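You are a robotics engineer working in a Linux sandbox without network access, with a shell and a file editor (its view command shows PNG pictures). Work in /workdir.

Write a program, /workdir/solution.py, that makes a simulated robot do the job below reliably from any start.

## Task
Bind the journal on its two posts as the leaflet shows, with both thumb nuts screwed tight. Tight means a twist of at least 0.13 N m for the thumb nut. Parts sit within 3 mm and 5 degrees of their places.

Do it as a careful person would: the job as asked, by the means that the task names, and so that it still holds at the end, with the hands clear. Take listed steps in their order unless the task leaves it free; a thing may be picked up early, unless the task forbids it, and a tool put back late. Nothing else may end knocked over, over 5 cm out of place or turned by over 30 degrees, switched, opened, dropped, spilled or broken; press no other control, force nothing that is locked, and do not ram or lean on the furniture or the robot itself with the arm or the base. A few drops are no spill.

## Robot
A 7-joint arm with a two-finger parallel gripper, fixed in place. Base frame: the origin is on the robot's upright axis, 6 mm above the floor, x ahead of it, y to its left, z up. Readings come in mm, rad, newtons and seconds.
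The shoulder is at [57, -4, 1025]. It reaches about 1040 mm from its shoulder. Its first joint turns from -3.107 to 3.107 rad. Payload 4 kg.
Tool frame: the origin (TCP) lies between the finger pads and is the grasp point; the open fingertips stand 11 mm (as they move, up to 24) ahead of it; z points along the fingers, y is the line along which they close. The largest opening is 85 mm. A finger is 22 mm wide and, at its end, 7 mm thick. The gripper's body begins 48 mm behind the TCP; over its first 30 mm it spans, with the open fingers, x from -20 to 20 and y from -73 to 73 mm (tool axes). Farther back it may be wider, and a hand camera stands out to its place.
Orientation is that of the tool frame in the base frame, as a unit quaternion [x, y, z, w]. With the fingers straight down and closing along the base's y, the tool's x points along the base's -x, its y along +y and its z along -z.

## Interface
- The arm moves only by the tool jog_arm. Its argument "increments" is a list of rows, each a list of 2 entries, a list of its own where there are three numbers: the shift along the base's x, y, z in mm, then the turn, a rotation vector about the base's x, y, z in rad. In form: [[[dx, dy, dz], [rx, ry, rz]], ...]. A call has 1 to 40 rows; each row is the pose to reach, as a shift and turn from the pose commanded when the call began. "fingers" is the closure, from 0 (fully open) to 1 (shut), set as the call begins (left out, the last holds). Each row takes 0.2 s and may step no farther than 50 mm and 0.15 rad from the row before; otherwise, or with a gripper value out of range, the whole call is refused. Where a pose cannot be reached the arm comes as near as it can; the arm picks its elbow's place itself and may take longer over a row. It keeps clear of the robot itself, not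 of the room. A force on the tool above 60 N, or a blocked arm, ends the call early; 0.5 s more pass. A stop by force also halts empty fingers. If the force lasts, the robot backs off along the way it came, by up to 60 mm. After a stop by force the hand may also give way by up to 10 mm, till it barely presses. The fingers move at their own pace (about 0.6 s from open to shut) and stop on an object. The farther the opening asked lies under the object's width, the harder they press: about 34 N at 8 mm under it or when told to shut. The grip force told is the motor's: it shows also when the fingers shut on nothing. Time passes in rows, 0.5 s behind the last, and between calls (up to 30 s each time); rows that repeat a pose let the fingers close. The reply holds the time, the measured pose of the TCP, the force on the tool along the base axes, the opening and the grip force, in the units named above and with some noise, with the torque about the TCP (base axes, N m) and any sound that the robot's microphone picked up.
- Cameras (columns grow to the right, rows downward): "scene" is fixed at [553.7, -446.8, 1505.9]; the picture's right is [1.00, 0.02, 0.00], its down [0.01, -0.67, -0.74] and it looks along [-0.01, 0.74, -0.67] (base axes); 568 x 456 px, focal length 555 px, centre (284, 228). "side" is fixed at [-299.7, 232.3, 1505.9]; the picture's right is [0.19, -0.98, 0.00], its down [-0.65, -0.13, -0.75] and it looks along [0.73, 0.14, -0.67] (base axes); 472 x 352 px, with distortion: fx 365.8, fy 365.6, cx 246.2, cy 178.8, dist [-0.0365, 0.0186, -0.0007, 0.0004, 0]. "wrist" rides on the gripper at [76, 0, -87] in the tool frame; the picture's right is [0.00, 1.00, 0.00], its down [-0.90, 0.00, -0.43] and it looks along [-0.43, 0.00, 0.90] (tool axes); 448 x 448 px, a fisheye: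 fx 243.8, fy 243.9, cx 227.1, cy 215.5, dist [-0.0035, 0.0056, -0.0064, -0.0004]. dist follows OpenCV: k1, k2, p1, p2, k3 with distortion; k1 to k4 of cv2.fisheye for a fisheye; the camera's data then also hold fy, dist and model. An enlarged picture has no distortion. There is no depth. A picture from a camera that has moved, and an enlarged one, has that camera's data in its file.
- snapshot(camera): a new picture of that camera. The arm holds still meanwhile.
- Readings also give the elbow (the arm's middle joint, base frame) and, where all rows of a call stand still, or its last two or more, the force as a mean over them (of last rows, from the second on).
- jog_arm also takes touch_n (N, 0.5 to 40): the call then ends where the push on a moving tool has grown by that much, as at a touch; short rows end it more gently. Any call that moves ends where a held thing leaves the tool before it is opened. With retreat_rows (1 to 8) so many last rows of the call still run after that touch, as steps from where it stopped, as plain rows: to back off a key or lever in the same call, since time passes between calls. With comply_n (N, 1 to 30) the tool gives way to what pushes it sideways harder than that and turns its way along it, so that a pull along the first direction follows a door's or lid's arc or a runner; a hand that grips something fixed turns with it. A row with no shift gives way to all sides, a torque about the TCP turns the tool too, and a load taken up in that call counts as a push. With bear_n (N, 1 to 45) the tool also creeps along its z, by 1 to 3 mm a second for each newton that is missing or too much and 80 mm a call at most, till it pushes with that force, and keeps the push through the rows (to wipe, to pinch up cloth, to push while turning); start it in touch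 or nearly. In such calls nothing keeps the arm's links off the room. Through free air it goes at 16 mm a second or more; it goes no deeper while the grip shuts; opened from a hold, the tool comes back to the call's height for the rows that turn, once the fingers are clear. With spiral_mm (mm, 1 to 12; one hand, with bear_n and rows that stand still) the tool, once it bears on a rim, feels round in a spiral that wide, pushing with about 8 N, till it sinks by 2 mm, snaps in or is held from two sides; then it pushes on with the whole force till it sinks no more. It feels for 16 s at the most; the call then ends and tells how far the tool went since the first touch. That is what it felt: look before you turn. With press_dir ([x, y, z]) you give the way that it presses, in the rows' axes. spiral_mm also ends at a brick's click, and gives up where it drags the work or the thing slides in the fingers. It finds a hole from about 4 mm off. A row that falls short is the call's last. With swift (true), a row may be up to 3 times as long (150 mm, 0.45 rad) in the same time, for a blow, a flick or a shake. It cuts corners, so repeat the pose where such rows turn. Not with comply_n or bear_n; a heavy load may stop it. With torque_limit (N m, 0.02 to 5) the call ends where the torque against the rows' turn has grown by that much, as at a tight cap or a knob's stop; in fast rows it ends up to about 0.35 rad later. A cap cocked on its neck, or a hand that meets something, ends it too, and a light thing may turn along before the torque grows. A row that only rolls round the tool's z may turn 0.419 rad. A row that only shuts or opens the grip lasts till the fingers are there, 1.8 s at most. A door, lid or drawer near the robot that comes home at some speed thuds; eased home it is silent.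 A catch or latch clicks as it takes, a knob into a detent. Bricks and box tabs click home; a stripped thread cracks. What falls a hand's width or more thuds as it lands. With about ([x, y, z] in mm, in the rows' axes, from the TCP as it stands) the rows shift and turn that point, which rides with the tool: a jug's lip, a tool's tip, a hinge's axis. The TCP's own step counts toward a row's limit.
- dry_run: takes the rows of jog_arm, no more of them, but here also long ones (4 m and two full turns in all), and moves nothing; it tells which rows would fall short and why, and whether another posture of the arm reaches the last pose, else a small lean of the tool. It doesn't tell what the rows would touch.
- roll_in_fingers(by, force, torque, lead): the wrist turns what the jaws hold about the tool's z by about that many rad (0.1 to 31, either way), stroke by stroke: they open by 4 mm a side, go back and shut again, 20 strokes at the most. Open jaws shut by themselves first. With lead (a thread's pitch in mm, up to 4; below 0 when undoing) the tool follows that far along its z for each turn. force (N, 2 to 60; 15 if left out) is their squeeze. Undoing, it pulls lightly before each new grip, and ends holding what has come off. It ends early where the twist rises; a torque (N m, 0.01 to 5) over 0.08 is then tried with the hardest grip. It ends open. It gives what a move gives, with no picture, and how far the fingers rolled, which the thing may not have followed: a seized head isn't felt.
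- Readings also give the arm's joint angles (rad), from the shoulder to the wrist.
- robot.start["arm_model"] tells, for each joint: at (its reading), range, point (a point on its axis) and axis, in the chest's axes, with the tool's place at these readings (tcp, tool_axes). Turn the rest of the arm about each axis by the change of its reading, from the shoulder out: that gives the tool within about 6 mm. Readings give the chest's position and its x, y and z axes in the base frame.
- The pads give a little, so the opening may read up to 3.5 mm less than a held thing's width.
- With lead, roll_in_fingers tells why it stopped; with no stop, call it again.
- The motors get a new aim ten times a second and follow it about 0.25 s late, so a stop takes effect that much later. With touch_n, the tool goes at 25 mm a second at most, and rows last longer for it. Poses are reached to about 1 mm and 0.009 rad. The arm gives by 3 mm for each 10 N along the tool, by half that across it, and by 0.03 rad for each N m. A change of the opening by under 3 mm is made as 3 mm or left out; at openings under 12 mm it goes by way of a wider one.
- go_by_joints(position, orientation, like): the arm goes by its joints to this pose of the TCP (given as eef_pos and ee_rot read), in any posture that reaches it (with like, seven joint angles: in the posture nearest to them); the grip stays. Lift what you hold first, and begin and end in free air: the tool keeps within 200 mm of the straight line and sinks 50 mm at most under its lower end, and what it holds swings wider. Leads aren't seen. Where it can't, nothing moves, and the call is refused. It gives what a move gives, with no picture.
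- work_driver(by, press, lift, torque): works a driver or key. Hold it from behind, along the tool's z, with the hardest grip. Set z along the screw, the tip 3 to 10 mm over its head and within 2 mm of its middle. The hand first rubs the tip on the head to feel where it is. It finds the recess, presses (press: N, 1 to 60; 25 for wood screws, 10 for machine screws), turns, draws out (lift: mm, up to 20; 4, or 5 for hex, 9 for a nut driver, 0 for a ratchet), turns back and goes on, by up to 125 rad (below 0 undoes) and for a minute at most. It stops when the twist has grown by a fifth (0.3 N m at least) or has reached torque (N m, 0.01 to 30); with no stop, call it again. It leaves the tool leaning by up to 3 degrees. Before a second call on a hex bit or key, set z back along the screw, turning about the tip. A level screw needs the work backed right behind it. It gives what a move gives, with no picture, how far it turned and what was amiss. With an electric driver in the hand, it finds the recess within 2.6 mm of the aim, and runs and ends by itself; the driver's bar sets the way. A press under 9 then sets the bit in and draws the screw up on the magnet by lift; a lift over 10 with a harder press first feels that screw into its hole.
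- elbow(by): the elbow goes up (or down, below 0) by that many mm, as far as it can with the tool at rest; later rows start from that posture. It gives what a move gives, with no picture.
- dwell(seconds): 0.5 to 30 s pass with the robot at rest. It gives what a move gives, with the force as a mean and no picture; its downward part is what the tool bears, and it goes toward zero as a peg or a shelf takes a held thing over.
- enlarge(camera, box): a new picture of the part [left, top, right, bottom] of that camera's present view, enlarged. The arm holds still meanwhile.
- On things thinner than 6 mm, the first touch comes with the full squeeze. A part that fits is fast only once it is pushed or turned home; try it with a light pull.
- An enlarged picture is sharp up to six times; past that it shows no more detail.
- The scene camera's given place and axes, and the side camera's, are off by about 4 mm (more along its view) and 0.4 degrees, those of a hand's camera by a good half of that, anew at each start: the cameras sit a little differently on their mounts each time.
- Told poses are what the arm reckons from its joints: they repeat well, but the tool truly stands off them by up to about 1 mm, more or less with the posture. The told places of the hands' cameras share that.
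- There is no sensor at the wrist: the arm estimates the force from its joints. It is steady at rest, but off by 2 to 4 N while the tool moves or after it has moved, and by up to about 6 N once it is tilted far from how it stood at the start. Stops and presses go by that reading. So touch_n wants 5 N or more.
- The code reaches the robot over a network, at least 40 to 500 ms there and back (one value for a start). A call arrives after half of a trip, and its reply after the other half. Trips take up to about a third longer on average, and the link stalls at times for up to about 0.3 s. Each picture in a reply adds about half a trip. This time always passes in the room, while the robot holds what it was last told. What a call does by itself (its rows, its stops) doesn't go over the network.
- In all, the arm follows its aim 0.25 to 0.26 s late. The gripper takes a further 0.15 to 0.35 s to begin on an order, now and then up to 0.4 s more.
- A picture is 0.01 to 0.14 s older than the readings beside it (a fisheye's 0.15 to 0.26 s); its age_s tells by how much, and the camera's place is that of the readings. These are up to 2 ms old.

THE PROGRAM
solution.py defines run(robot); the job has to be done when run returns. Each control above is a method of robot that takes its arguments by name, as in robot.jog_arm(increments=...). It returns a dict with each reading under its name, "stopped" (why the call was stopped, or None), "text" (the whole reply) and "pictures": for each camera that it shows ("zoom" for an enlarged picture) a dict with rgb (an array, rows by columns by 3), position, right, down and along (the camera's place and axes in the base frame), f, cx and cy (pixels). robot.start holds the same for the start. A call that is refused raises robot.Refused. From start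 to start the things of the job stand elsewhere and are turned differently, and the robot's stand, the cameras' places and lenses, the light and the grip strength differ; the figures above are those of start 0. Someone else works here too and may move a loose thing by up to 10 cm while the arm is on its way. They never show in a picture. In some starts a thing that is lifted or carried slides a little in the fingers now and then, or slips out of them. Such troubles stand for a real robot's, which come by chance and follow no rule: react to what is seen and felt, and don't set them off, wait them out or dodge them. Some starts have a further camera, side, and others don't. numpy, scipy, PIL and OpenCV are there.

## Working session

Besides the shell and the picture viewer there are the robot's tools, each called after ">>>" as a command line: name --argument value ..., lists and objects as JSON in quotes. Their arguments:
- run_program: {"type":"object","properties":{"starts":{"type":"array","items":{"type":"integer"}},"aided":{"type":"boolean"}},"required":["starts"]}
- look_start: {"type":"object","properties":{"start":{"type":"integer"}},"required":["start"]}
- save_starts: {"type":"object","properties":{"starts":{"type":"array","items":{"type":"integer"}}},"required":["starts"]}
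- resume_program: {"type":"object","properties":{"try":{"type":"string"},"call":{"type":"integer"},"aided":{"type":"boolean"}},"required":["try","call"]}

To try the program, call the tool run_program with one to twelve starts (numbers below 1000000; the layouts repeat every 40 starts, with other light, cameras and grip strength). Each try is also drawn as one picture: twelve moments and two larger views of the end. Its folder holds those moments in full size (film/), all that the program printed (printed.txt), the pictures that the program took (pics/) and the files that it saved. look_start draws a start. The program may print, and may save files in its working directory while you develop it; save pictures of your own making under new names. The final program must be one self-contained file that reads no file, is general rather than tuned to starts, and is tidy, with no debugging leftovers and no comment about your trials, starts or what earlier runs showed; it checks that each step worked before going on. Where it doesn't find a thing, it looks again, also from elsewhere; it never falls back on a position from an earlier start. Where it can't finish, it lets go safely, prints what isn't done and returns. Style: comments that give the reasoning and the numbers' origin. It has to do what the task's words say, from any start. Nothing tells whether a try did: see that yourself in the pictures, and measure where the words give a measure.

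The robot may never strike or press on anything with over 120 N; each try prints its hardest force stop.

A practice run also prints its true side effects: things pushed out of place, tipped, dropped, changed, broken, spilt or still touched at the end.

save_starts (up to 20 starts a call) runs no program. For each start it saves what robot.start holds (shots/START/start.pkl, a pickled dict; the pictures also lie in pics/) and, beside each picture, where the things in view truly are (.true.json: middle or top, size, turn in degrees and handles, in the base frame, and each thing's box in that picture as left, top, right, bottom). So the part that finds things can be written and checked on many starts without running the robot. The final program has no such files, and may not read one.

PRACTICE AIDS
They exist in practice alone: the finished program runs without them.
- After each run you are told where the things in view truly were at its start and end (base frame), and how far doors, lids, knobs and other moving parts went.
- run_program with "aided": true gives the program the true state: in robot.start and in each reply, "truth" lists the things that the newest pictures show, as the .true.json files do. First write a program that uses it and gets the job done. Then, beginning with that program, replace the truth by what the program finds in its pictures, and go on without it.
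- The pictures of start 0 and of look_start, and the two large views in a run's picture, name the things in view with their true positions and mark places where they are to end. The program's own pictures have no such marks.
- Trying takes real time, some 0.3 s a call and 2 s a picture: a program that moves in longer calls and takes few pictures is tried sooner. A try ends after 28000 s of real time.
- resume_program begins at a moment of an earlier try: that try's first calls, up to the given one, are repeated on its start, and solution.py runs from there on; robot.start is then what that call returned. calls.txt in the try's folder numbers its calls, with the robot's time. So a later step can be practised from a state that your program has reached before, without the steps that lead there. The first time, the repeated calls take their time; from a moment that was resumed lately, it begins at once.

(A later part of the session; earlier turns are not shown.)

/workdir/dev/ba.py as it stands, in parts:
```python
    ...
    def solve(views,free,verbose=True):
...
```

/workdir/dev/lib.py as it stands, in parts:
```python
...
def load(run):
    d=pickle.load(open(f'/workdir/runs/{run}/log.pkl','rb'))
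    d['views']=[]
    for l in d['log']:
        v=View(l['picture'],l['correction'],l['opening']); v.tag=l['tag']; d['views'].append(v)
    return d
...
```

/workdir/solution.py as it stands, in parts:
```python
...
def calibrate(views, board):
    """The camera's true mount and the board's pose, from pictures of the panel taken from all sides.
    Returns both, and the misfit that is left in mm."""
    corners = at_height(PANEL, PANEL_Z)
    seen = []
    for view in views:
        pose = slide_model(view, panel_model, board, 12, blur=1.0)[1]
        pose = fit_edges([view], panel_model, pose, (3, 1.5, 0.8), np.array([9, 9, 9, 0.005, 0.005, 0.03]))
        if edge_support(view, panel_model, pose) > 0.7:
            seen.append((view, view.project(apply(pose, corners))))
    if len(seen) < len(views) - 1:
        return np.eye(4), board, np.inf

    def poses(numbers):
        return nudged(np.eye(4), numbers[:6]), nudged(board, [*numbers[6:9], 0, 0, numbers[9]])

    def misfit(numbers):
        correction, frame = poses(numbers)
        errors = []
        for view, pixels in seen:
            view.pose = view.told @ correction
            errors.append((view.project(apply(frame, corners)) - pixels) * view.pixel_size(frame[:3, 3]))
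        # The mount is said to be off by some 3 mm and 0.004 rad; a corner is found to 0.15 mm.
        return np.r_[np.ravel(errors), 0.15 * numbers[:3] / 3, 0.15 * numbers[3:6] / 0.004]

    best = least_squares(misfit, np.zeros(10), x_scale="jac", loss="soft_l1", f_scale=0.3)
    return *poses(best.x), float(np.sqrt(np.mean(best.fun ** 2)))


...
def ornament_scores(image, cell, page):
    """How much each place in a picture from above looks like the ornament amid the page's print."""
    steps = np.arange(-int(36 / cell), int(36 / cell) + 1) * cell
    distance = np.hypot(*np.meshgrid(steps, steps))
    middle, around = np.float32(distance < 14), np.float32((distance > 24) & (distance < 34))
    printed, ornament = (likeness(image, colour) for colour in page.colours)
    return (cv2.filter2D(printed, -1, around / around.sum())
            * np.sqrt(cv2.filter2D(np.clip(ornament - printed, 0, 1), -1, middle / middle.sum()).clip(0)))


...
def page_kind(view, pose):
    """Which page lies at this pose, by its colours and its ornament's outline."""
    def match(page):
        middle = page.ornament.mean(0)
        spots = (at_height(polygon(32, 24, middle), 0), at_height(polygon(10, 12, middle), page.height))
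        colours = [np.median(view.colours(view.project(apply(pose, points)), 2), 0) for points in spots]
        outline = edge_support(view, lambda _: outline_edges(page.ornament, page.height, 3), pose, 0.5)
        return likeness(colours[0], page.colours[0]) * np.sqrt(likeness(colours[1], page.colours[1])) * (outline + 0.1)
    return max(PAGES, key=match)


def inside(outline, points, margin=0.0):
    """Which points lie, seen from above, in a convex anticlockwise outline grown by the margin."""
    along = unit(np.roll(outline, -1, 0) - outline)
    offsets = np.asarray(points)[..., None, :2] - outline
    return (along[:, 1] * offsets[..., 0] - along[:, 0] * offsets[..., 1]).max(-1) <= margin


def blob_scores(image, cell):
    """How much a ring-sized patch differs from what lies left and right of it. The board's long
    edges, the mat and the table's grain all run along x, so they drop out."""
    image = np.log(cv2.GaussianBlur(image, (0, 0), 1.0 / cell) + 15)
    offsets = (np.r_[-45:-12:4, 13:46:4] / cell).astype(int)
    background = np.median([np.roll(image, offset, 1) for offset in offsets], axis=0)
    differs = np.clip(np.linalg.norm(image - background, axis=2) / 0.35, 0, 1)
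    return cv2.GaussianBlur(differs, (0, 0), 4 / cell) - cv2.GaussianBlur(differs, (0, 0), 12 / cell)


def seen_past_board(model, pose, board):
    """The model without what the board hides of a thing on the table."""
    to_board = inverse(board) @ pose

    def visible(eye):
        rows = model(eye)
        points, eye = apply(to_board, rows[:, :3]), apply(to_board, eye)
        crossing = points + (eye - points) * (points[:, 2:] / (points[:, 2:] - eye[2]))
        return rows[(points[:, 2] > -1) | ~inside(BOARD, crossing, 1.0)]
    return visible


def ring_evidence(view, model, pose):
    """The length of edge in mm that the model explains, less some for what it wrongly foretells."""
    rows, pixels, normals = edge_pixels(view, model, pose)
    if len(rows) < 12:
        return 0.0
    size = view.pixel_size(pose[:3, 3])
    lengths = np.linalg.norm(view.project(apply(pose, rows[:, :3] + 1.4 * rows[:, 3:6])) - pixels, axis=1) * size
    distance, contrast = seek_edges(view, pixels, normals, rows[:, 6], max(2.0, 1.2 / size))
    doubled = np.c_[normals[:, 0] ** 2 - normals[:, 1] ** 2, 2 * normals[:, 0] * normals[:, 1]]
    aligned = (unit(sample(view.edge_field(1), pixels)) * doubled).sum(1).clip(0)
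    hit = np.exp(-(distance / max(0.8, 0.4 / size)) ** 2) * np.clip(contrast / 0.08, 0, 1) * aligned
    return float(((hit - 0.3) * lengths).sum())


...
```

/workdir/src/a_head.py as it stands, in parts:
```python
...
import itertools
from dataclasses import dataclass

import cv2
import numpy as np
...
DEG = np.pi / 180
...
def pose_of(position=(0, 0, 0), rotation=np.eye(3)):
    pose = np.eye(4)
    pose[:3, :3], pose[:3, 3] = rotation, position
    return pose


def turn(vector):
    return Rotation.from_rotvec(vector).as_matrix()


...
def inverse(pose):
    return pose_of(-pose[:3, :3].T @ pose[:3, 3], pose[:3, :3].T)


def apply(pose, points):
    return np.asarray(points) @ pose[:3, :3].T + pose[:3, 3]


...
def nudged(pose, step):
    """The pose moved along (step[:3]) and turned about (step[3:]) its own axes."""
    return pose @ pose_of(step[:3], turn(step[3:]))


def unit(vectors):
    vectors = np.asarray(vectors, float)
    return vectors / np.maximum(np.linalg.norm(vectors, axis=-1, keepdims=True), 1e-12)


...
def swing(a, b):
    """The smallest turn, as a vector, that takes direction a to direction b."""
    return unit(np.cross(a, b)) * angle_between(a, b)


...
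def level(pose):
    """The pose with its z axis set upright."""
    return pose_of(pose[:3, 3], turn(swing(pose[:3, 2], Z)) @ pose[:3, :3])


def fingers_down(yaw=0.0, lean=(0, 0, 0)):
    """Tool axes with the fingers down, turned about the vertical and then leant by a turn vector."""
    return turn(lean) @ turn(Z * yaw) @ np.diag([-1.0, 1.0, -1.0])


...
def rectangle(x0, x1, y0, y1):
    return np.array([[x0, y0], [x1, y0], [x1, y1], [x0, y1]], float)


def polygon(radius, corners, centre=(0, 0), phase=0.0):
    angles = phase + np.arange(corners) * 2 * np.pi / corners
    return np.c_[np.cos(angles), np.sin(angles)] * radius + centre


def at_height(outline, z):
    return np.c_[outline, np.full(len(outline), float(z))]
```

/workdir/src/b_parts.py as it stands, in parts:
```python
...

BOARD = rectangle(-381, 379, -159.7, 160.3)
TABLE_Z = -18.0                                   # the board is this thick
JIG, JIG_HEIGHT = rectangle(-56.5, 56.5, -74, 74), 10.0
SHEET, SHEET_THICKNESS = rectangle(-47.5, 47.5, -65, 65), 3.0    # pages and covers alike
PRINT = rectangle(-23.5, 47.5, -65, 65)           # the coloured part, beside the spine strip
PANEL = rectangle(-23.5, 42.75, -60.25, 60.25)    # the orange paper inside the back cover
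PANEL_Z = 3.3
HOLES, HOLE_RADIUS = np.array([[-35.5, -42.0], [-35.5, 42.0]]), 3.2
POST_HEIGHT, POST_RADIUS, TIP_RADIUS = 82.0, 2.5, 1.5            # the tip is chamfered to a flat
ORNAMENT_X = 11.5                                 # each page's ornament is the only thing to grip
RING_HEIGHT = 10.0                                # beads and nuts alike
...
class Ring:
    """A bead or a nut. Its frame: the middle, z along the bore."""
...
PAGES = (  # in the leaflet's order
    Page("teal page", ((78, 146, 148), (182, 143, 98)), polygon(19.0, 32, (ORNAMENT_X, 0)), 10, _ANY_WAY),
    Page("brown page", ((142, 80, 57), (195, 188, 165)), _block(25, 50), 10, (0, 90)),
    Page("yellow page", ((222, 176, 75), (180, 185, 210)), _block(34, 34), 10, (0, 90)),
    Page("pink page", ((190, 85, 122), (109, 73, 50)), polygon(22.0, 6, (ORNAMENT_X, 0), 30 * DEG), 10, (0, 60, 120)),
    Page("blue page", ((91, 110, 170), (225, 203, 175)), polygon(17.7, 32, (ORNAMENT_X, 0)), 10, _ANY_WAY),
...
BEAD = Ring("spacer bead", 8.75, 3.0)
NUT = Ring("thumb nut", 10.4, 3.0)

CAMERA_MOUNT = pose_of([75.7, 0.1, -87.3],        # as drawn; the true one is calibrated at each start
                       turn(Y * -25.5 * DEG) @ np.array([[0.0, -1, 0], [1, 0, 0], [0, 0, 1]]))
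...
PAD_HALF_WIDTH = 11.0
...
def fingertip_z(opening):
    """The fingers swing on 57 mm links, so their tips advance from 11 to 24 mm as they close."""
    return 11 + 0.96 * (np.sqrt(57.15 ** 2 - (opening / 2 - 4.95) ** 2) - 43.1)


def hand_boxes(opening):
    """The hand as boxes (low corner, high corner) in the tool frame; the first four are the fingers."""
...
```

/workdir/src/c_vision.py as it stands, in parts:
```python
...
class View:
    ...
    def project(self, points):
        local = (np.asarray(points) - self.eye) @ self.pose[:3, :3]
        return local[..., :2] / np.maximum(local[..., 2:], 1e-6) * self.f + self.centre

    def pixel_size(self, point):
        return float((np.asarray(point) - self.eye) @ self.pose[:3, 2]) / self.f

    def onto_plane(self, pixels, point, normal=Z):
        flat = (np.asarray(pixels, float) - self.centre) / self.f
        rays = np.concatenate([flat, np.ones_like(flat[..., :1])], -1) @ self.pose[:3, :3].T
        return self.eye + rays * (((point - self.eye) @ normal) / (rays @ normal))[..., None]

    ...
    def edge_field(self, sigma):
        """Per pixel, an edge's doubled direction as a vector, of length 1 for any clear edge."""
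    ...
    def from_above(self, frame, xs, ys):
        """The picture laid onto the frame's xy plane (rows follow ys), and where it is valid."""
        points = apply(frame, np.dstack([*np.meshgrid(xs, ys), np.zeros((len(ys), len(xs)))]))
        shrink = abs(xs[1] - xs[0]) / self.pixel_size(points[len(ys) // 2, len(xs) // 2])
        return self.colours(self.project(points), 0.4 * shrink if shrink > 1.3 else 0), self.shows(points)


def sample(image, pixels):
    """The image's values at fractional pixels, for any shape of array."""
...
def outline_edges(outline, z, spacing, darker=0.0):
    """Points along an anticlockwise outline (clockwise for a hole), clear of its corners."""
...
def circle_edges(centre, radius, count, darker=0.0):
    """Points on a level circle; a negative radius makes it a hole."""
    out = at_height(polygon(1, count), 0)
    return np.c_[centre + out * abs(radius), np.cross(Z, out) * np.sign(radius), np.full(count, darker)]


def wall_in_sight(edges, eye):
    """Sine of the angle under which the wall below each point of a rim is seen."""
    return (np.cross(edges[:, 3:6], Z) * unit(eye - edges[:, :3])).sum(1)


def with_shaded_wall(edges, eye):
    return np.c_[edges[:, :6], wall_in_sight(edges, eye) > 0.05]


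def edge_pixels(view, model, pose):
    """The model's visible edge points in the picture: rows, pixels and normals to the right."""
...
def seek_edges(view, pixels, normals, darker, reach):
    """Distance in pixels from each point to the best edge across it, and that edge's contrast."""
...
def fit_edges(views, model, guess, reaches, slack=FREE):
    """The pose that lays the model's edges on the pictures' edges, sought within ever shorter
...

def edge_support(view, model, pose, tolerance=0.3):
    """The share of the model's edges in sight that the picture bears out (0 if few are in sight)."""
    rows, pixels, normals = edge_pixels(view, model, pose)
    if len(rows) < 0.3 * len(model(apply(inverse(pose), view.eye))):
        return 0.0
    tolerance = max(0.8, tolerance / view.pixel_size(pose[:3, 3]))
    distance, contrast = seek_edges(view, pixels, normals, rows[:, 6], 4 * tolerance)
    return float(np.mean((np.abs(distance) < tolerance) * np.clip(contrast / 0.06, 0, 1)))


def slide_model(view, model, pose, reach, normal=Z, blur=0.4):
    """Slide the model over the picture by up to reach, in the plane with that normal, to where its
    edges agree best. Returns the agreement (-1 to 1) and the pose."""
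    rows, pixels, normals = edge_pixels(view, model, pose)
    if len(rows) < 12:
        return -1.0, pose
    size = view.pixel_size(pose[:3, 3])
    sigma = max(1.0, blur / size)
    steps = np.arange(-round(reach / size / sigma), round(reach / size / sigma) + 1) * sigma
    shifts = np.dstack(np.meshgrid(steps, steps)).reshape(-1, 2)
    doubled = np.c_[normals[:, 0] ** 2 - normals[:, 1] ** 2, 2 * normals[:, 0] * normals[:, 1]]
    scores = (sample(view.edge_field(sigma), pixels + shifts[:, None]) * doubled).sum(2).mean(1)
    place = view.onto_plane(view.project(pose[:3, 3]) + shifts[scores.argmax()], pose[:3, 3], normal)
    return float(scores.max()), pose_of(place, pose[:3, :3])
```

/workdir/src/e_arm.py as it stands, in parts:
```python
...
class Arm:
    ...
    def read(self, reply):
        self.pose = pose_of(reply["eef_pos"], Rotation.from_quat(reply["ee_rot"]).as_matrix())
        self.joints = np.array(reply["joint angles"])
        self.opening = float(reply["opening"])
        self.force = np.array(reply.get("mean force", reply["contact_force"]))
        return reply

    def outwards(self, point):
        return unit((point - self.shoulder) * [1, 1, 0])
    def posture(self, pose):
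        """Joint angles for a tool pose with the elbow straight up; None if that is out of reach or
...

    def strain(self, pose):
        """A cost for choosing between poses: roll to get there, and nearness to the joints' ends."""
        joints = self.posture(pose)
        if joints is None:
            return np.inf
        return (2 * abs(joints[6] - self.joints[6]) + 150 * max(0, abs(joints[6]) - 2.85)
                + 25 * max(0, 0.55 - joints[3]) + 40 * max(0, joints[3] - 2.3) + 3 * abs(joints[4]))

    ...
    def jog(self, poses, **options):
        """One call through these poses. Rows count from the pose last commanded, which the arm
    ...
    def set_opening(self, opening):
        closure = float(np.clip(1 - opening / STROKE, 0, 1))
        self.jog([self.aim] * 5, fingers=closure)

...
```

View /tmp/a.png

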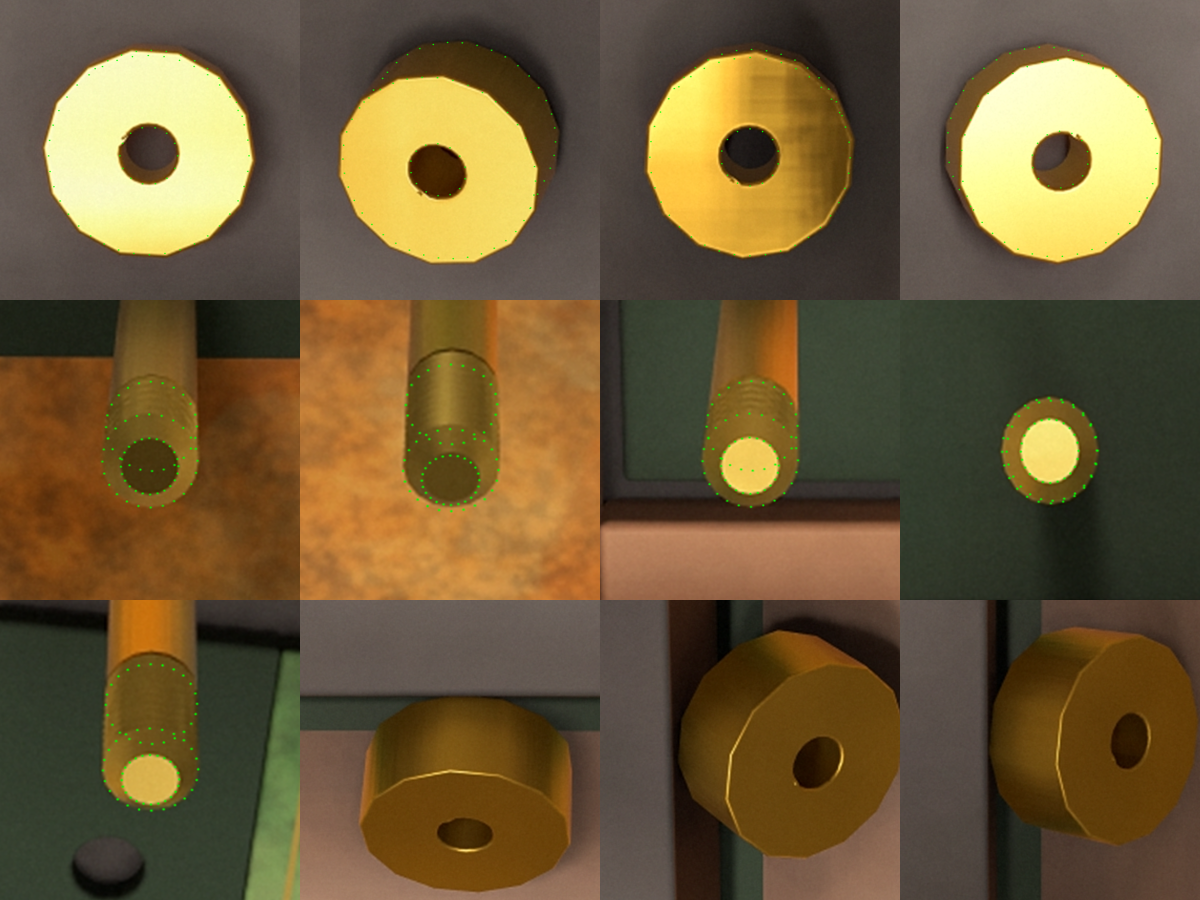

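```bash
cd /workdir && python3 - <<'EOF'
s=open('src/a_head.py').read()
s=s.replace("from dataclasses import dataclass\n","from dataclasses import dataclass\nfrom functools import lru_cache\n")
s+='''def inside(outline, points, margin=0.0):
    """Which points lie, seen from above, in a convex anticlockwise outline grown by the margin."""
    along = unit(np.roll(outline, -1, 0) - outline)
    offsets = np.asarray(points)[..., None, :2] - outline
    return (along[:, 1] * offsets[..., 0] - along[:, 0] * offsets[..., 1]).max(-1) <= margin


def grid_points(*axes):
    return np.stack(np.meshgrid(*axes), -1).reshape(-1, len(axes))


'''
open('src/a_head.py','w').write(s)

s=open('src/b_parts.py').read()
s=s.replace("BOARD = rectangle(-381, 379, -159.7, 160.3)","BOARD = rectangle(-380, 380, -160, 160)")
s=s.replace("""TABLE_Z = -18.0                                   # the board is this thick
""","""TABLE_Z = -18.0                                   # the board is this thick
TABLE_FRONT = -205.0
LEAFLET = np.array([[-210, 228, TABLE_Z], [320, 228, TABLE_Z], [320, 360, 260], [-210, 360, 260]])  # at its nearest
""")
s=s.replace("PANEL = rectangle(-23.5, 42.75, -60.25, 60.25) ","PANEL = rectangle(-23, 43.25, -60.25, 60.25)   ")
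s=s.replace("POST_HEIGHT, POST_RADIUS, TIP_RADIUS = 82.0, 2.5, 1.5 ","POST_HEIGHT, POST_RADIUS, TIP_RADIUS = 81.0, 2.45, 1.5")
s=s.replace('NUT = Ring("thumb nut", 10.4, 3.0)','NUT = Ring("thumb nut", 10.63, 3.15)')
s=s.replace('''CAMERA_MOUNT = ''','''

@dataclass(eq=False)
class Thing:
    kind: object          # a Page or a Ring
    pose: np.ndarray
    evidence: float = 0   # how sure the pictures are of it


CAMERA_MOUNT = ''',1).replace('3.15)\n\n\n\n','3.15)\n\n\n')
open('src/b_parts.py','w').write(s)

s=open('src/c_vision.py').read()
a=s.index("FREE = "); b=s.index("def edge_support")
s=s[:a]+'''def fit_edges(view, model, guess, reaches, slack, axes=np.eye(3)):
    """The pose that lays the model's edges on the picture's, sought within ever shorter reaches (mm).
    Slack tells how far it may be off the guess, along and about the axes. Robust weights let hidden
    or wrongly matched stretches drop out."""
    def moved(step):
        return pose_of(guess[:3, 3] + axes @ step[:3], turn(axes @ step[3:]) @ guess[:3, :3])

    step, prior = np.zeros(6), np.asarray(slack, float) ** -2
    size = view.pixel_size(guess[:3, 3])
    for reach in reaches:
        rows, pixels, normals = edge_pixels(view, model, moved(step))
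        if len(rows) < 6:
            break
        distance, contrast = seek_edges(view, pixels, normals, rows[:, 6], max(1.5, reach / size))
        error, trust = -distance * size, np.clip(contrast / 0.15, 0, 1) ** 2 / 0.3 ** 2  # an edge is good to 0.3 mm
        slopes = np.array([((view.project(apply(moved(step + probe), rows[:, :3])) - pixels) * normals).sum(1)
                           for probe in 1e-4 * np.eye(6)]).T * size / 1e-4
        change = np.zeros(6)
        for scale in (reach, reach / 2, reach / 3, reach / 4, reach / 4):
            weight = trust / (1 + ((error + slopes @ change) / scale) ** 2) ** 2
            change = -np.linalg.solve(slopes.T @ (slopes * weight[:, None]) + np.diag(prior),
                                      slopes.T @ (error * weight) + step * prior)
        step = step + change
    return moved(step)


'''+s[b:]
s=s.replace('''    doubled = np.c_[normals[:, 0] ** 2 - normals[:, 1] ** 2, 2 * normals[:, 0] * normals[:, 1]]
    scores = (sample(view.edge_field(sigma), pixels + shifts[:, None]) * doubled).sum(2).mean(1)''','''    scores = (sample(view.edge_field(sigma), pixels + shifts[:, None]) * doubled(normals)).sum(2).mean(1)''')
s=s.replace("    shifts = np.dstack(np.meshgrid(steps, steps)).reshape(-1, 2)\n","    shifts = grid_points(steps, steps)\n")
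s=s.replace('''def slide_model(''','''def doubled(directions):
    """Directions at twice their angle, so that opposite ones are alike."""
    return np.c_[directions[:, 0] ** 2 - directions[:, 1] ** 2, 2 * directions[:, 0] * directions[:, 1]]


def slide_model(''')
open('src/c_vision.py','w').write(s)
EOF
cat > src/d_find.py <<'EOF'
# ------------------------------------------------------------------------------ finding the things

ON_A_FLOOR = (3, 3, 0.1, 0.005, 0.005, 0.2)  # the slack of what can only slide and turn


def panel_model(_eye):
    return outline_edges(PANEL, PANEL_Z, 3, darker=1)


def jig_model(eye):
    return np.r_[panel_model(eye), with_shaded_wall(outline_edges(JIG, JIG_HEIGHT, 4), eye)]


BOARD_EDGES = outline_edges(BOARD, 0, 2)


def board_model(eye):
    return with_shaded_wall(BOARD_EDGES, eye)


def wall_outlines(radius, heights, eye):
    """The two lines where an upright cylinder's wall turns out of sight."""
    spread = np.arccos(min(1.0, radius / max(np.hypot(*eye[:2]), 1e-6)))
    sides = [unit(turn(Z * angle) @ (eye * [1, 1, 0])) * radius for angle in (-spread, spread)]
    return np.array([[*(side + Z * z), *Z, 0] for side in sides for z in heights]).reshape(-1, 7)


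def tip_model(eye):
    """A post's flat tip, the far side of its chamfer and the outlines of the thread below."""
    shoulder = circle_edges(-1.4 * Z, POST_RADIUS, 20)
    length = int(9 * np.linalg.norm(unit(eye)[:2]))
    return np.r_[circle_edges(np.zeros(3), TIP_RADIUS, 24), shoulder[wall_in_sight(shoulder, eye) < 0],
                 wall_outlines(POST_RADIUS, np.linspace(-2, -9, length), eye)]


@lru_cache(None)
def page_model(page):
    sheet = np.concatenate([outline_edges(SHEET, 0, 4)]
                           + [circle_edges([*hole, 0], -HOLE_RADIUS, 14) for hole in HOLES])
    seam = outline_edges(PRINT, 0, 5)
    seam = seam[seam[:, 0] == PRINT[0, 0]]
    top = outline_edges(page.ornament, page.height, 3)
    return lambda eye: np.r_[with_shaded_wall(sheet, eye), seam, with_shaded_wall(top, eye)]


@lru_cache(None)
def ring_model(ring):
    top = Z * RING_HEIGHT / 2
    rim, foot = circle_edges(top, ring.radius, 40), circle_edges(-top, ring.radius, 40)
    bore = circle_edges(top, -ring.bore, 14)

    def model(eye):
        flip = np.array([1, 1, 1] if eye[2] > 0 else [1, -1, -1])  # a ring's two faces are alike
        eye = eye * flip
        facing = wall_in_sight(rim, eye) > 0
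        face = np.r_[rim, bore] if unit(eye - top)[2] > 0.12 else rim[facing]
        heights = np.linspace(-4, 4, int(7 * np.linalg.norm(unit(eye)[:2])))
        return np.r_[face, foot[facing], wall_outlines(ring.radius, heights, eye)] * [*flip, *flip, 1]
    return model


def model_of(kind):
    return page_model(kind) if isinstance(kind, Page) else ring_model(kind)


def find_jig(view, centre):
    """A score and the board's rough pose: a light frame round an orange panel on dark green, on grey."""
    cell, origin = 4.0, np.array([-68.0, -88.0])
    template = np.full((45, 35, 3), 110, np.float32)
    for outline, colour in ((JIG, (215, 170, 140)), (SHEET, (45, 60, 45)), (PANEL, (210, 135, 75))):
        cv2.fillPoly(template, [np.round((outline - origin) / cell * 16).astype(np.int32)], colour, shift=4)
    steps = np.arange(-480, 481, cell)
    image, valid = view.from_above(pose_of(centre), steps, steps)
    image[~valid] = 110
    best = 0.0, None
    for yaw in np.arange(0, 360, 6) * DEG:
        frame = pose_of(centre, turn(Z * yaw))
        pixels = (np.dstack(np.meshgrid(steps, steps)) @ frame[:2, :2].T - steps[0]) / cell
        scores = cv2.matchTemplate(sample(image, pixels), template, cv2.TM_CCOEFF_NORMED)
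        _, score, _, corner = cv2.minMaxLoc(scores)
        if score > best[0]:
            best = score, frame @ pose_of([*(steps[list(corner)] - origin), 0])
    return best


def calibrate(views, board):
    """The camera's true mount and the board's pose, from pictures of the panel taken from all sides.
    Returns both, and the misfit that is left in mm."""
    corners = at_height(PANEL, PANEL_Z)
    seen = []
    for view in views:
        pose = slide_model(view, panel_model, board, 12, blur=1.0)[1]
        pose = fit_edges(view, panel_model, pose, (3, 1.5, 0.8), (9, 9, 9, 0.005, 0.005, 0.03))
        if edge_support(view, panel_model, pose) > 0.7:
            seen.append((view, view.project(apply(pose, corners))))
    if len(seen) < len(views) - 1:
        return np.eye(4), board, np.inf

    def poses(numbers):
        return nudged(np.eye(4), numbers[:6]), nudged(level(board), [*numbers[6:9], 0, 0, numbers[9]])

    def misfit(numbers):
        correction, frame = poses(numbers)
        errors = []
        for view, pixels in seen:
            view.pose = view.told @ correction
            errors.append((view.project(apply(frame, corners)) - pixels) * view.pixel_size(frame[:3, 3]))
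        # The mount is said to be off by some 3 mm and 0.004 rad; a corner is found to 0.15 mm.
        return np.r_[np.ravel(errors), 0.15 * numbers[:3] / 3, 0.15 * numbers[3:6] / 0.004]

    best = least_squares(misfit, np.zeros(10), x_scale="jac", loss="soft_l1", f_scale=0.3)
    return *poses(best.x), float(np.sqrt(np.mean(best.fun ** 2)))


def top_view(views, frame, xs, ys):
    """One picture from above out of several, the sharpest on top, and where it is valid."""
    image, covered = np.zeros((len(ys), len(xs), 3), np.float32), np.zeros((len(ys), len(xs)), bool)
    for view in sorted(views, key=lambda view: view.f):
        part, valid = view.from_above(frame, xs, ys)
        image[valid | ~covered] = part[valid | ~covered]
        covered |= valid
    return image, covered


def peaks(score, least, count, spacing):
    """The (value, row, column) of the highest values, at least spacing cells apart."""
    score = np.float32(score)
    for _ in range(count):
        row, column = np.unravel_index(score.argmax(), score.shape)
        if score[row, column] < least:
            return
        yield score[row, column], row, column
        cv2.circle(score, (int(column), int(row)), int(spacing), 0, -1)


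def likeness(colours, colour):
    """1 for the same colour. Brightness may differ by half and the ratios of colours by a third."""
    ratios = np.log((np.asarray(colours) + 10) / (np.asarray(colour) + 10))
    brightness = ratios.mean(-1, keepdims=True)
    return np.exp(-(brightness[..., 0] / 0.7) ** 2 - (((ratios - brightness) / 0.3) ** 2).sum(-1))


def ornament_scores(image, cell, page):
    """How much each place in a picture from above looks like the ornament amid the page's print."""
    steps = np.arange(-int(36 / cell), int(36 / cell) + 1) * cell
    distance = np.hypot(*np.meshgrid(steps, steps))
    middle, around = np.float32(distance < 14), np.float32((distance > 24) & (distance < 34))
    printed, ornament = (likeness(image, colour) for colour in page.colours)
    return (cv2.filter2D(printed, -1, around / around.sum())
            * np.sqrt(cv2.filter2D(np.clip(ornament - printed, 0, 1), -1, middle / middle.sum()).clip(0)))


def fit_page(view, page, guess, reaches=(4, 2.5, 1.5, 1)):
    """The support and the pose of a page that lies about as guessed."""
    pose = fit_edges(view, page_model(page), guess, reaches, (9, 9, 9, 0.1, 0.1, 0.1))
    return edge_support(view, page_model(page), pose, 0.5), pose


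def search_page(view, page, ornament, reach, tilts=(15,)):
    """The same from the rough place of its ornament alone. On the board's edge it tilts by some 15 degrees."""
    leans = np.concatenate([np.zeros((1, 3))] + [at_height(polygon(tilt * DEG, 6), 0) for tilt in tilts])
    trials = []
    for lean, yaw in itertools.product(leans, np.arange(0, 360, 8) * DEG):
        rotation = turn(lean) @ turn(Z * yaw)
        pose = pose_of(ornament - rotation @ [ORNAMENT_X, 0, page.height], rotation)
        trials.append(slide_model(view, page_model(page), pose, reach, blur=2.0))
    trials.sort(key=lambda trial: -trial[0])
    return max((fit_page(view, page, pose, (6, 4, 2.5, 1.5, 1)) for _, pose in trials[:8]), key=lambda fit: fit[0])


def page_kind(view, pose):
    """Which page lies at this pose, by its colours and its ornament's outline."""
    def match(page):
        middle = page.ornament.mean(0)
        spots = (at_height(polygon(32, 24, middle), 0), at_height(polygon(10, 12, middle), page.height))
        colours = [np.median(view.colours(view.project(apply(pose, points)), 2), 0) for points in spots]
        outline = edge_support(view, lambda _: outline_edges(page.ornament, page.height, 3), pose, 0.7)
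        return (likeness(colours[0], page.colours[0]) * np.sqrt(likeness(colours[1], page.colours[1]))
                * (outline + 0.3))
    return max(PAGES, key=match)


def blob_scores(image, cell):
    """How much a ring-sized patch differs from what lies left and right of it. The board's long
    edges, the mat and the table's grain all run along x, so they drop out."""
    image = np.log(cv2.GaussianBlur(image, (0, 0), 1.0 / cell) + 15)
    offsets = np.round(np.r_[-45:-12:4, 13:46:4] / cell).astype(int)
    columns = np.arange(image.shape[1])
    background = np.median([image[:, np.clip(columns + offset, 0, columns[-1])] for offset in offsets], axis=0)
    differs = np.clip(np.linalg.norm(image - background, axis=2) / 0.35, 0, 1)
    return cv2.GaussianBlur(differs, (0, 0), 4 / cell) - cv2.GaussianBlur(differs, (0, 0), 12 / cell)


def seen_past_board(model, pose, board):
    """The model without what the board hides of a thing on the table."""
    to_board = inverse(board) @ pose

    def visible(eye):
        rows = model(eye)
        points, eye = apply(to_board, rows[:, :3]), apply(to_board, eye)
        crossing = points + (eye - points) * (points[:, 2:] / (points[:, 2:] - eye[2]))
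        return rows[(points[:, 2] > -1) | ~inside(BOARD, crossing, 1.0)]
    return visible


def ring_evidence(view, model, pose):
    """The length of edge in mm that the model explains, less some for what it wrongly foretells."""
    rows, pixels, normals = edge_pixels(view, model, pose)
    if len(rows) < 12:
        return 0.0
    size = view.pixel_size(pose[:3, 3])
    lengths = np.linalg.norm(view.project(apply(pose, rows[:, :3] + 1.4 * rows[:, 3:6])) - pixels, axis=1) * size
    distance, contrast = seek_edges(view, pixels, normals, rows[:, 6], max(2.0, 1.5 / size))
    aligned = (unit(sample(view.edge_field(0.35 / size), pixels)) * doubled(normals)).sum(1).clip(0)
    hits = np.exp(-(distance / max(0.8, 0.45 / size)) ** 2) * np.clip(contrast / 0.08, 0, 1) * aligned
    return float(((hits - 0.3) * lengths).sum())


def search_ring(view, point, board, floors, reach):
    """The best account of a ring in the direction of a point, on one of the floors (heights in the
    board frame): bead or nut; flat, on its side, or leaning against something. None if there is none."""
    def best_of(attitudes):
        trials = []
        for ring, floor, (tilt, yaw) in itertools.product((BEAD, NUT), floors, attitudes):
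            height = floor + ring.radius * np.sin(tilt) + RING_HEIGHT / 2 * np.cos(tilt)
            pose = pose_of(view.onto_plane(view.project(point), board[:3, 3] + Z * height),
                           board[:3, :3] @ turn(Z * yaw) @ turn(Y * tilt))
            agreement, pose = slide_model(view, ring_model(ring), pose, reach, blur=0.7)
            # On the table its middle is clear of the board; higher up it can hardly overhang.
            if inside(BOARD, apply(inverse(board), pose[:3, 3]), 2.5) != (floor == TABLE_Z) or floor > 0:
                trials.append((agreement, ring, pose, 0 < tilt < 90 * DEG))
        things = []
        for _, ring, pose, leaning in sorted(trials, key=lambda trial: -trial[0])[:6]:
            model = seen_past_board(ring_model(ring), pose, board)
            pose = fit_edges(view, model, pose, (2, 1.4, 1, 0.7), (3, 3, 0.5, 0.2, 0.2, 0.2) if leaning else ON_A_FLOOR)
            things.append(Thing(ring, pose, ring_evidence(view, model, pose) - 5 * leaning))  # it has more freedom
        return things

    found = best_of([(0, 0)])
    if not any(thing.evidence > 45 for thing in found):  # three quarters of a flat ring's edges
        found += best_of([(90 * DEG, yaw * DEG) for yaw in range(0, 180, 15)])
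        found += best_of([(tilt * DEG, yaw * DEG) for tilt in (20, 45, 65) for yaw in range(0, 360, 30)])
    return max(found, key=lambda thing: thing.evidence, default=None)


EOF
cat > src/f_plan.py <<'EOF'
# ---------------------------------------------------------------------------------------- planning

@lru_cache(None)
def hand_points(opening):
    """Points on the faces of the hand that can meet something below it, denser on the fingers."""
    points = []
    for index, (low, high) in enumerate(hand_boxes(opening)):
        spacing = 2.5 if index < 4 else 5 if high[2] > -90 else 10
        xs, ys, zs = (np.linspace(a, b, int(np.ceil((b - a) / spacing)) + 1) for a, b in zip(low, high))
        points += [grid_points(xs, ys, zs[-1:]), grid_points(xs[[0, -1]], ys, zs[::-2])]
    return np.concatenate(points)


@lru_cache(None)
def body_points(kind):
    """Points on a part's underside or rims."""
    if isinstance(kind, Page):
        return grid_points(np.linspace(*SHEET[:2, 0], 20), np.linspace(*SHEET[1:3, 1], 27), [-SHEET_THICKNESS])
    return np.concatenate([at_height(polygon(kind.radius, 24), side * RING_HEIGHT / 2) for side in (-1, 1)])


class Terrain:
    """The heights of all that the hand could hit, on a 1 mm grid in the board frame. A pose that is
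    clear of it can also be reached from straight above."""
    ORIGIN, SIZE = np.array([-620, -380]), np.array([1240, 860])

    def __init__(self, board, things, margin, posts=(5, 5)):
        self.to_board = inverse(board)
        self.heights = np.full(self.SIZE[::-1], TABLE_Z, np.float32)
        self.add(at_height(BOARD, 0), margin / 2)
        self.add(at_height(JIG, JIG_HEIGHT), margin)
        self.add(LEAFLET, margin)
        for hole, post_margin in zip(HOLES, posts):
            self.add(at_height(polygon(POST_RADIUS, 8, hole), POST_HEIGHT), post_margin)
        for thing in things:
            self.add_thing(thing, margin)

    def add(self, corners, margin):
        """Raise the ground to a flat top with these corners, grown by the margin."""
        hull = cv2.convexHull(np.float32(corners[:, :2]))[:, 0]
        low = np.clip(hull.min(0) - margin - self.ORIGIN, 0, self.SIZE).astype(int)
        high = np.clip(hull.max(0) + margin - self.ORIGIN + 2, 0, self.SIZE).astype(int)
        grid = np.dstack(np.meshgrid(np.arange(low[0], high[0]), np.arange(low[1], high[1]))) + self.ORIGIN
        plane = np.linalg.lstsq(at_height(corners[:, :2], 1), corners[:, 2], rcond=None)[0]
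        top = np.where(inside(hull, grid, margin), grid @ plane[:2] + plane[2], -np.inf)
        window = self.heights[low[1]:high[1], low[0]:high[0]]
        np.maximum(window, top, out=window, casting="unsafe")

    def add_thing(self, thing, margin, ornament=True):
        pose = self.to_board @ thing.pose
        if isinstance(thing.kind, Ring):
            rims = apply(pose, body_points(thing.kind))
            self.add(at_height(rims[:, :2], rims[:, 2].max()), margin)
            return
        self.add(apply(pose, at_height(SHEET, 0)), margin)
        if ornament:
            self.add(apply(pose, at_height(thing.kind.ornament, thing.kind.height)), margin + 2)

    def under(self, local):
        cells = np.clip(np.rint(local[:, :2] - self.ORIGIN), 0, self.SIZE - 1).astype(int)
        return self.heights[cells[:, 1], cells[:, 0]]

    def clearance(self, pose, points):
        """How far the points, given in the pose's frame, are above the ground at the least."""
        local = apply(self.to_board @ pose, points)
        return float((local[:, 2] - self.under(local)).min())

    def hand_clearance(self, tool, width):
        """The same for the hand, all the way from open to shut on a thing of this width."""
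        return min(self.clearance(tool, hand_points(round(opening))) for opening in (width - 1, width + PLAY))


PLAY = 12.0      # the fingers open by this much more than a thing's width
GAP = 1.5        # the fingertips stay this far over a floor: poses are true to about 1 mm
LOOK = 65.0      # the close look is taken from this far above the grasp
HOVER = 4.0      # a part's underside waits this far over the post tips


@dataclass(eq=False)
class Grasp:
    tool: np.ndarray      # pose
    width: float
    held: np.ndarray      # the thing's pose in the tool frame
    direct: bool = False  # whether it can go on the posts without being set down first


def grips(thing):
    """The ways in which the pads can take a thing: closing direction, width, and the middle and the
    direction of the 10 mm line along which they touch it."""
    axis = thing.pose[:3, 2] * (1 if thing.pose[2, 2] >= 0 else -1)
    if isinstance(thing.kind, Page):
        middle = apply(thing.pose, [ORNAMENT_X, 0, thing.kind.height / 2])
        for angle in thing.kind.grips:
            closing = turn(Z * angle * DEG) @ X
            yield thing.pose[:3, :3] @ closing, np.ptp(thing.kind.ornament @ closing[:2]), middle, axis
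        return
    # Level across its diameter, starting along the board's edge where a tilted ring leans on it.
    across = unit(np.cross(Z, axis)) if axis[2] < 0.995 else unit(np.cross(axis, thing.pose[:3, 1]))
    for angle in _ANY_WAY:
        closing = turn(axis * angle * DEG) @ across
        if abs(closing[2]) < 0.2:
            yield closing, 2 * thing.kind.radius, thing.pose[:3, 3], axis
    if axis[2] < 0.2:
        yield axis, RING_HEIGHT, thing.pose[:3, 3], Z  # by its faces, only to fetch it into the open


def grasp_options(thing):
    """Tool axes round each grip, with the line of touch at some place across the pad. Yields a cost
    for how far that is from square and central, and the rest as for grips."""
    for closing, width, middle, line in grips(thing):
        down = unit(closing * closing[2] - Z)
        square = float(swing(down, -line) @ closing)
        leans = [lean for lean in np.arange(-42, 43, 7) * DEG if abs(lean - square) > 3 * DEG]
        for lean in leans + [square] * (abs(square) < 45 * DEG):
            along = turn(closing * lean) @ down
            cost = 12 * min(abs(lean - square), 0.7) + 6 * abs(lean)
            for way, offset in itertools.product((closing, -closing), (0, 3, -3, 5.5, -5.5, 8, -8)):
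                axes = np.array([np.cross(way, along), way, along]).T
                yield cost + 0.4 * abs(offset), axes, offset, width, middle, line


def pad_overlap(tool, width, middle, line):
    """How many mm of the line of touch lie well within the pad."""
    x, _, z = apply(inverse(tool), middle + np.outer(np.linspace(-4.5, 4.5, 10), line)).T
    return float(np.clip(np.minimum(PAD_HALF_WIDTH - np.abs(x), fingertip_z(width) - z) / 3, 0, 1).sum())


def upright(pose):
    """A ring's pose, turned over if its z points down, and set level."""
    return level(pose if pose[2, 2] >= 0 else nudged(pose, [0, 0, 0, np.pi, 0, 0]))


def release_attitude(kind, held, width):
    """How to set a thing down on a flat floor so that it ends flat: a cost and the tool's axes.

    A ring falls flat from a tilt of under 60 degrees (its diameter against its height), so the tool
    needn't lean all the way, which the camera wouldn't allow. A ring held by its faces stays on its side.
    """
    if isinstance(kind, Page):
        return 0.0, held[:3, :3].T
    if abs(held[1, 2]) > 0.7:
        return 30.0, fingers_down()
    options = [(np.inf, fingers_down())]
    for lean in np.arange(-60, 61, 5) * DEG:
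        axes = fingers_down(0, Y * lean)
        tilt = np.arccos(min(1.0, abs((axes @ held[:3, 2])[2])))
        drop = (apply(held, body_points(kind)) @ axes[2]).min() - (hand_points(round(width)) @ axes[2]).min() + GAP
        if tilt < 51 * DEG and drop < 7:
            options.append((12 * tilt ** 2 + max(drop, 0) + 4 * abs(lean), axes))
    return min(options, key=lambda option: option[0])


EOF
python3 - <<'EOF'
s=open('/workdir/src/e_arm.py').read()
s=s.replace('''    def strain(self, pose):
        """A cost for choosing between poses: roll to get there, and nearness to the joints' ends."""
        joints = self.posture(pose)
        if joints is None:
            return np.inf
        return (2 * abs(joints[6] - self.joints[6]) + 150''','''    def strain(self, pose, since=None):
        """A cost for choosing between poses: roll to get there, and nearness to the joints' ends."""
        joints, before = self.posture(pose), None if since is None else self.posture(since)
        if joints is None:
            return np.inf
        return (1.5 * abs(joints[6] - (self.joints if before is None else before)[6]) + 150''')
s=s.replace("self.jog([self.aim] * 5, fingers=closure)","self.jog([self.aim] * 3, fingers=closure)")
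s=s.replace("        return reply\n\n    def outwards","        self.stopped = reply.get(\"stopped\")\n        return reply\n\n    def outwards")
open('/workdir/src/e_arm.py','w').write(s)
EOF
python3 -c "
import pickle
d=pickle.load(open('shots/0/start.pkl','rb')); print(d.keys())"
```

```text
dict_keys(['stopped', 'text', 'time_s', 'eef_pos', 'ee_rot', 'contact_force', 'moment', 'opening', 'gripper_force', 'joint angles', 'elbow', 'chest position', 'chest axes', 'pictures', 'arm_model'])
```

```bash
cd /workdir && wc -l src/* && sed -n 1,12p src/e_arm.py && tail -5 src/a_head.py && python3 -c "from dev.lib import *; print(len(hand_points(20)), Thing, Terrain)" && grep -n "mean" runs/00*_start0/printed.txt | head -3 | cut -c1-300
```

```text
  129 src/a_head.py
   91 src/b_parts.py
  197 src/c_vision.py
  245 src/d_find.py
  135 src/e_arm.py
  152 src/f_plan.py
  949 total

# ----------------------------------------------------------------------------------------- the arm

class Arm:
    """Moves, grip and pictures, in absolute poses."""

    def __init__(self, robot):
        self.robot = robot
        self.correction = np.eye(4)  # from the camera's told pose to its true one
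        self.fisheye = robot.start["pictures"]["wrist"]
        model = robot.start["arm_model"]
        points = np.array(model["point"])

def grid_points(*axes):
    return np.stack(np.meshgrid(*axes), -1).reshape(-1, len(axes))


2580 <class 'dev.lib.Thing'> <class 'dev.lib.Terrain'>
runs/004_start0/printed.txt:7:mean force: [-1.54, -2.5, -0.12]
runs/004_start0/printed.txt:26:mean force: [-1.63, -1.18, -0.96]
runs/004_start0/printed.txt:52:{'stopped': None, 'text': 'time_s: 13.4\neef_pos: [500.5, 343.4, 899.2]\nee_rot: [-0.642, 0.767, 0.0, -0.002]\ncontact_force: [-0.3, -2.2, -1.2]\nmean force: [-0.37, -2.31, -1.2]\nmoment: [0.27, 0.07, -0.02]\nopening: 0.0\ngripper_force: 26.7\njoint angles: [0.199, 1.5
```

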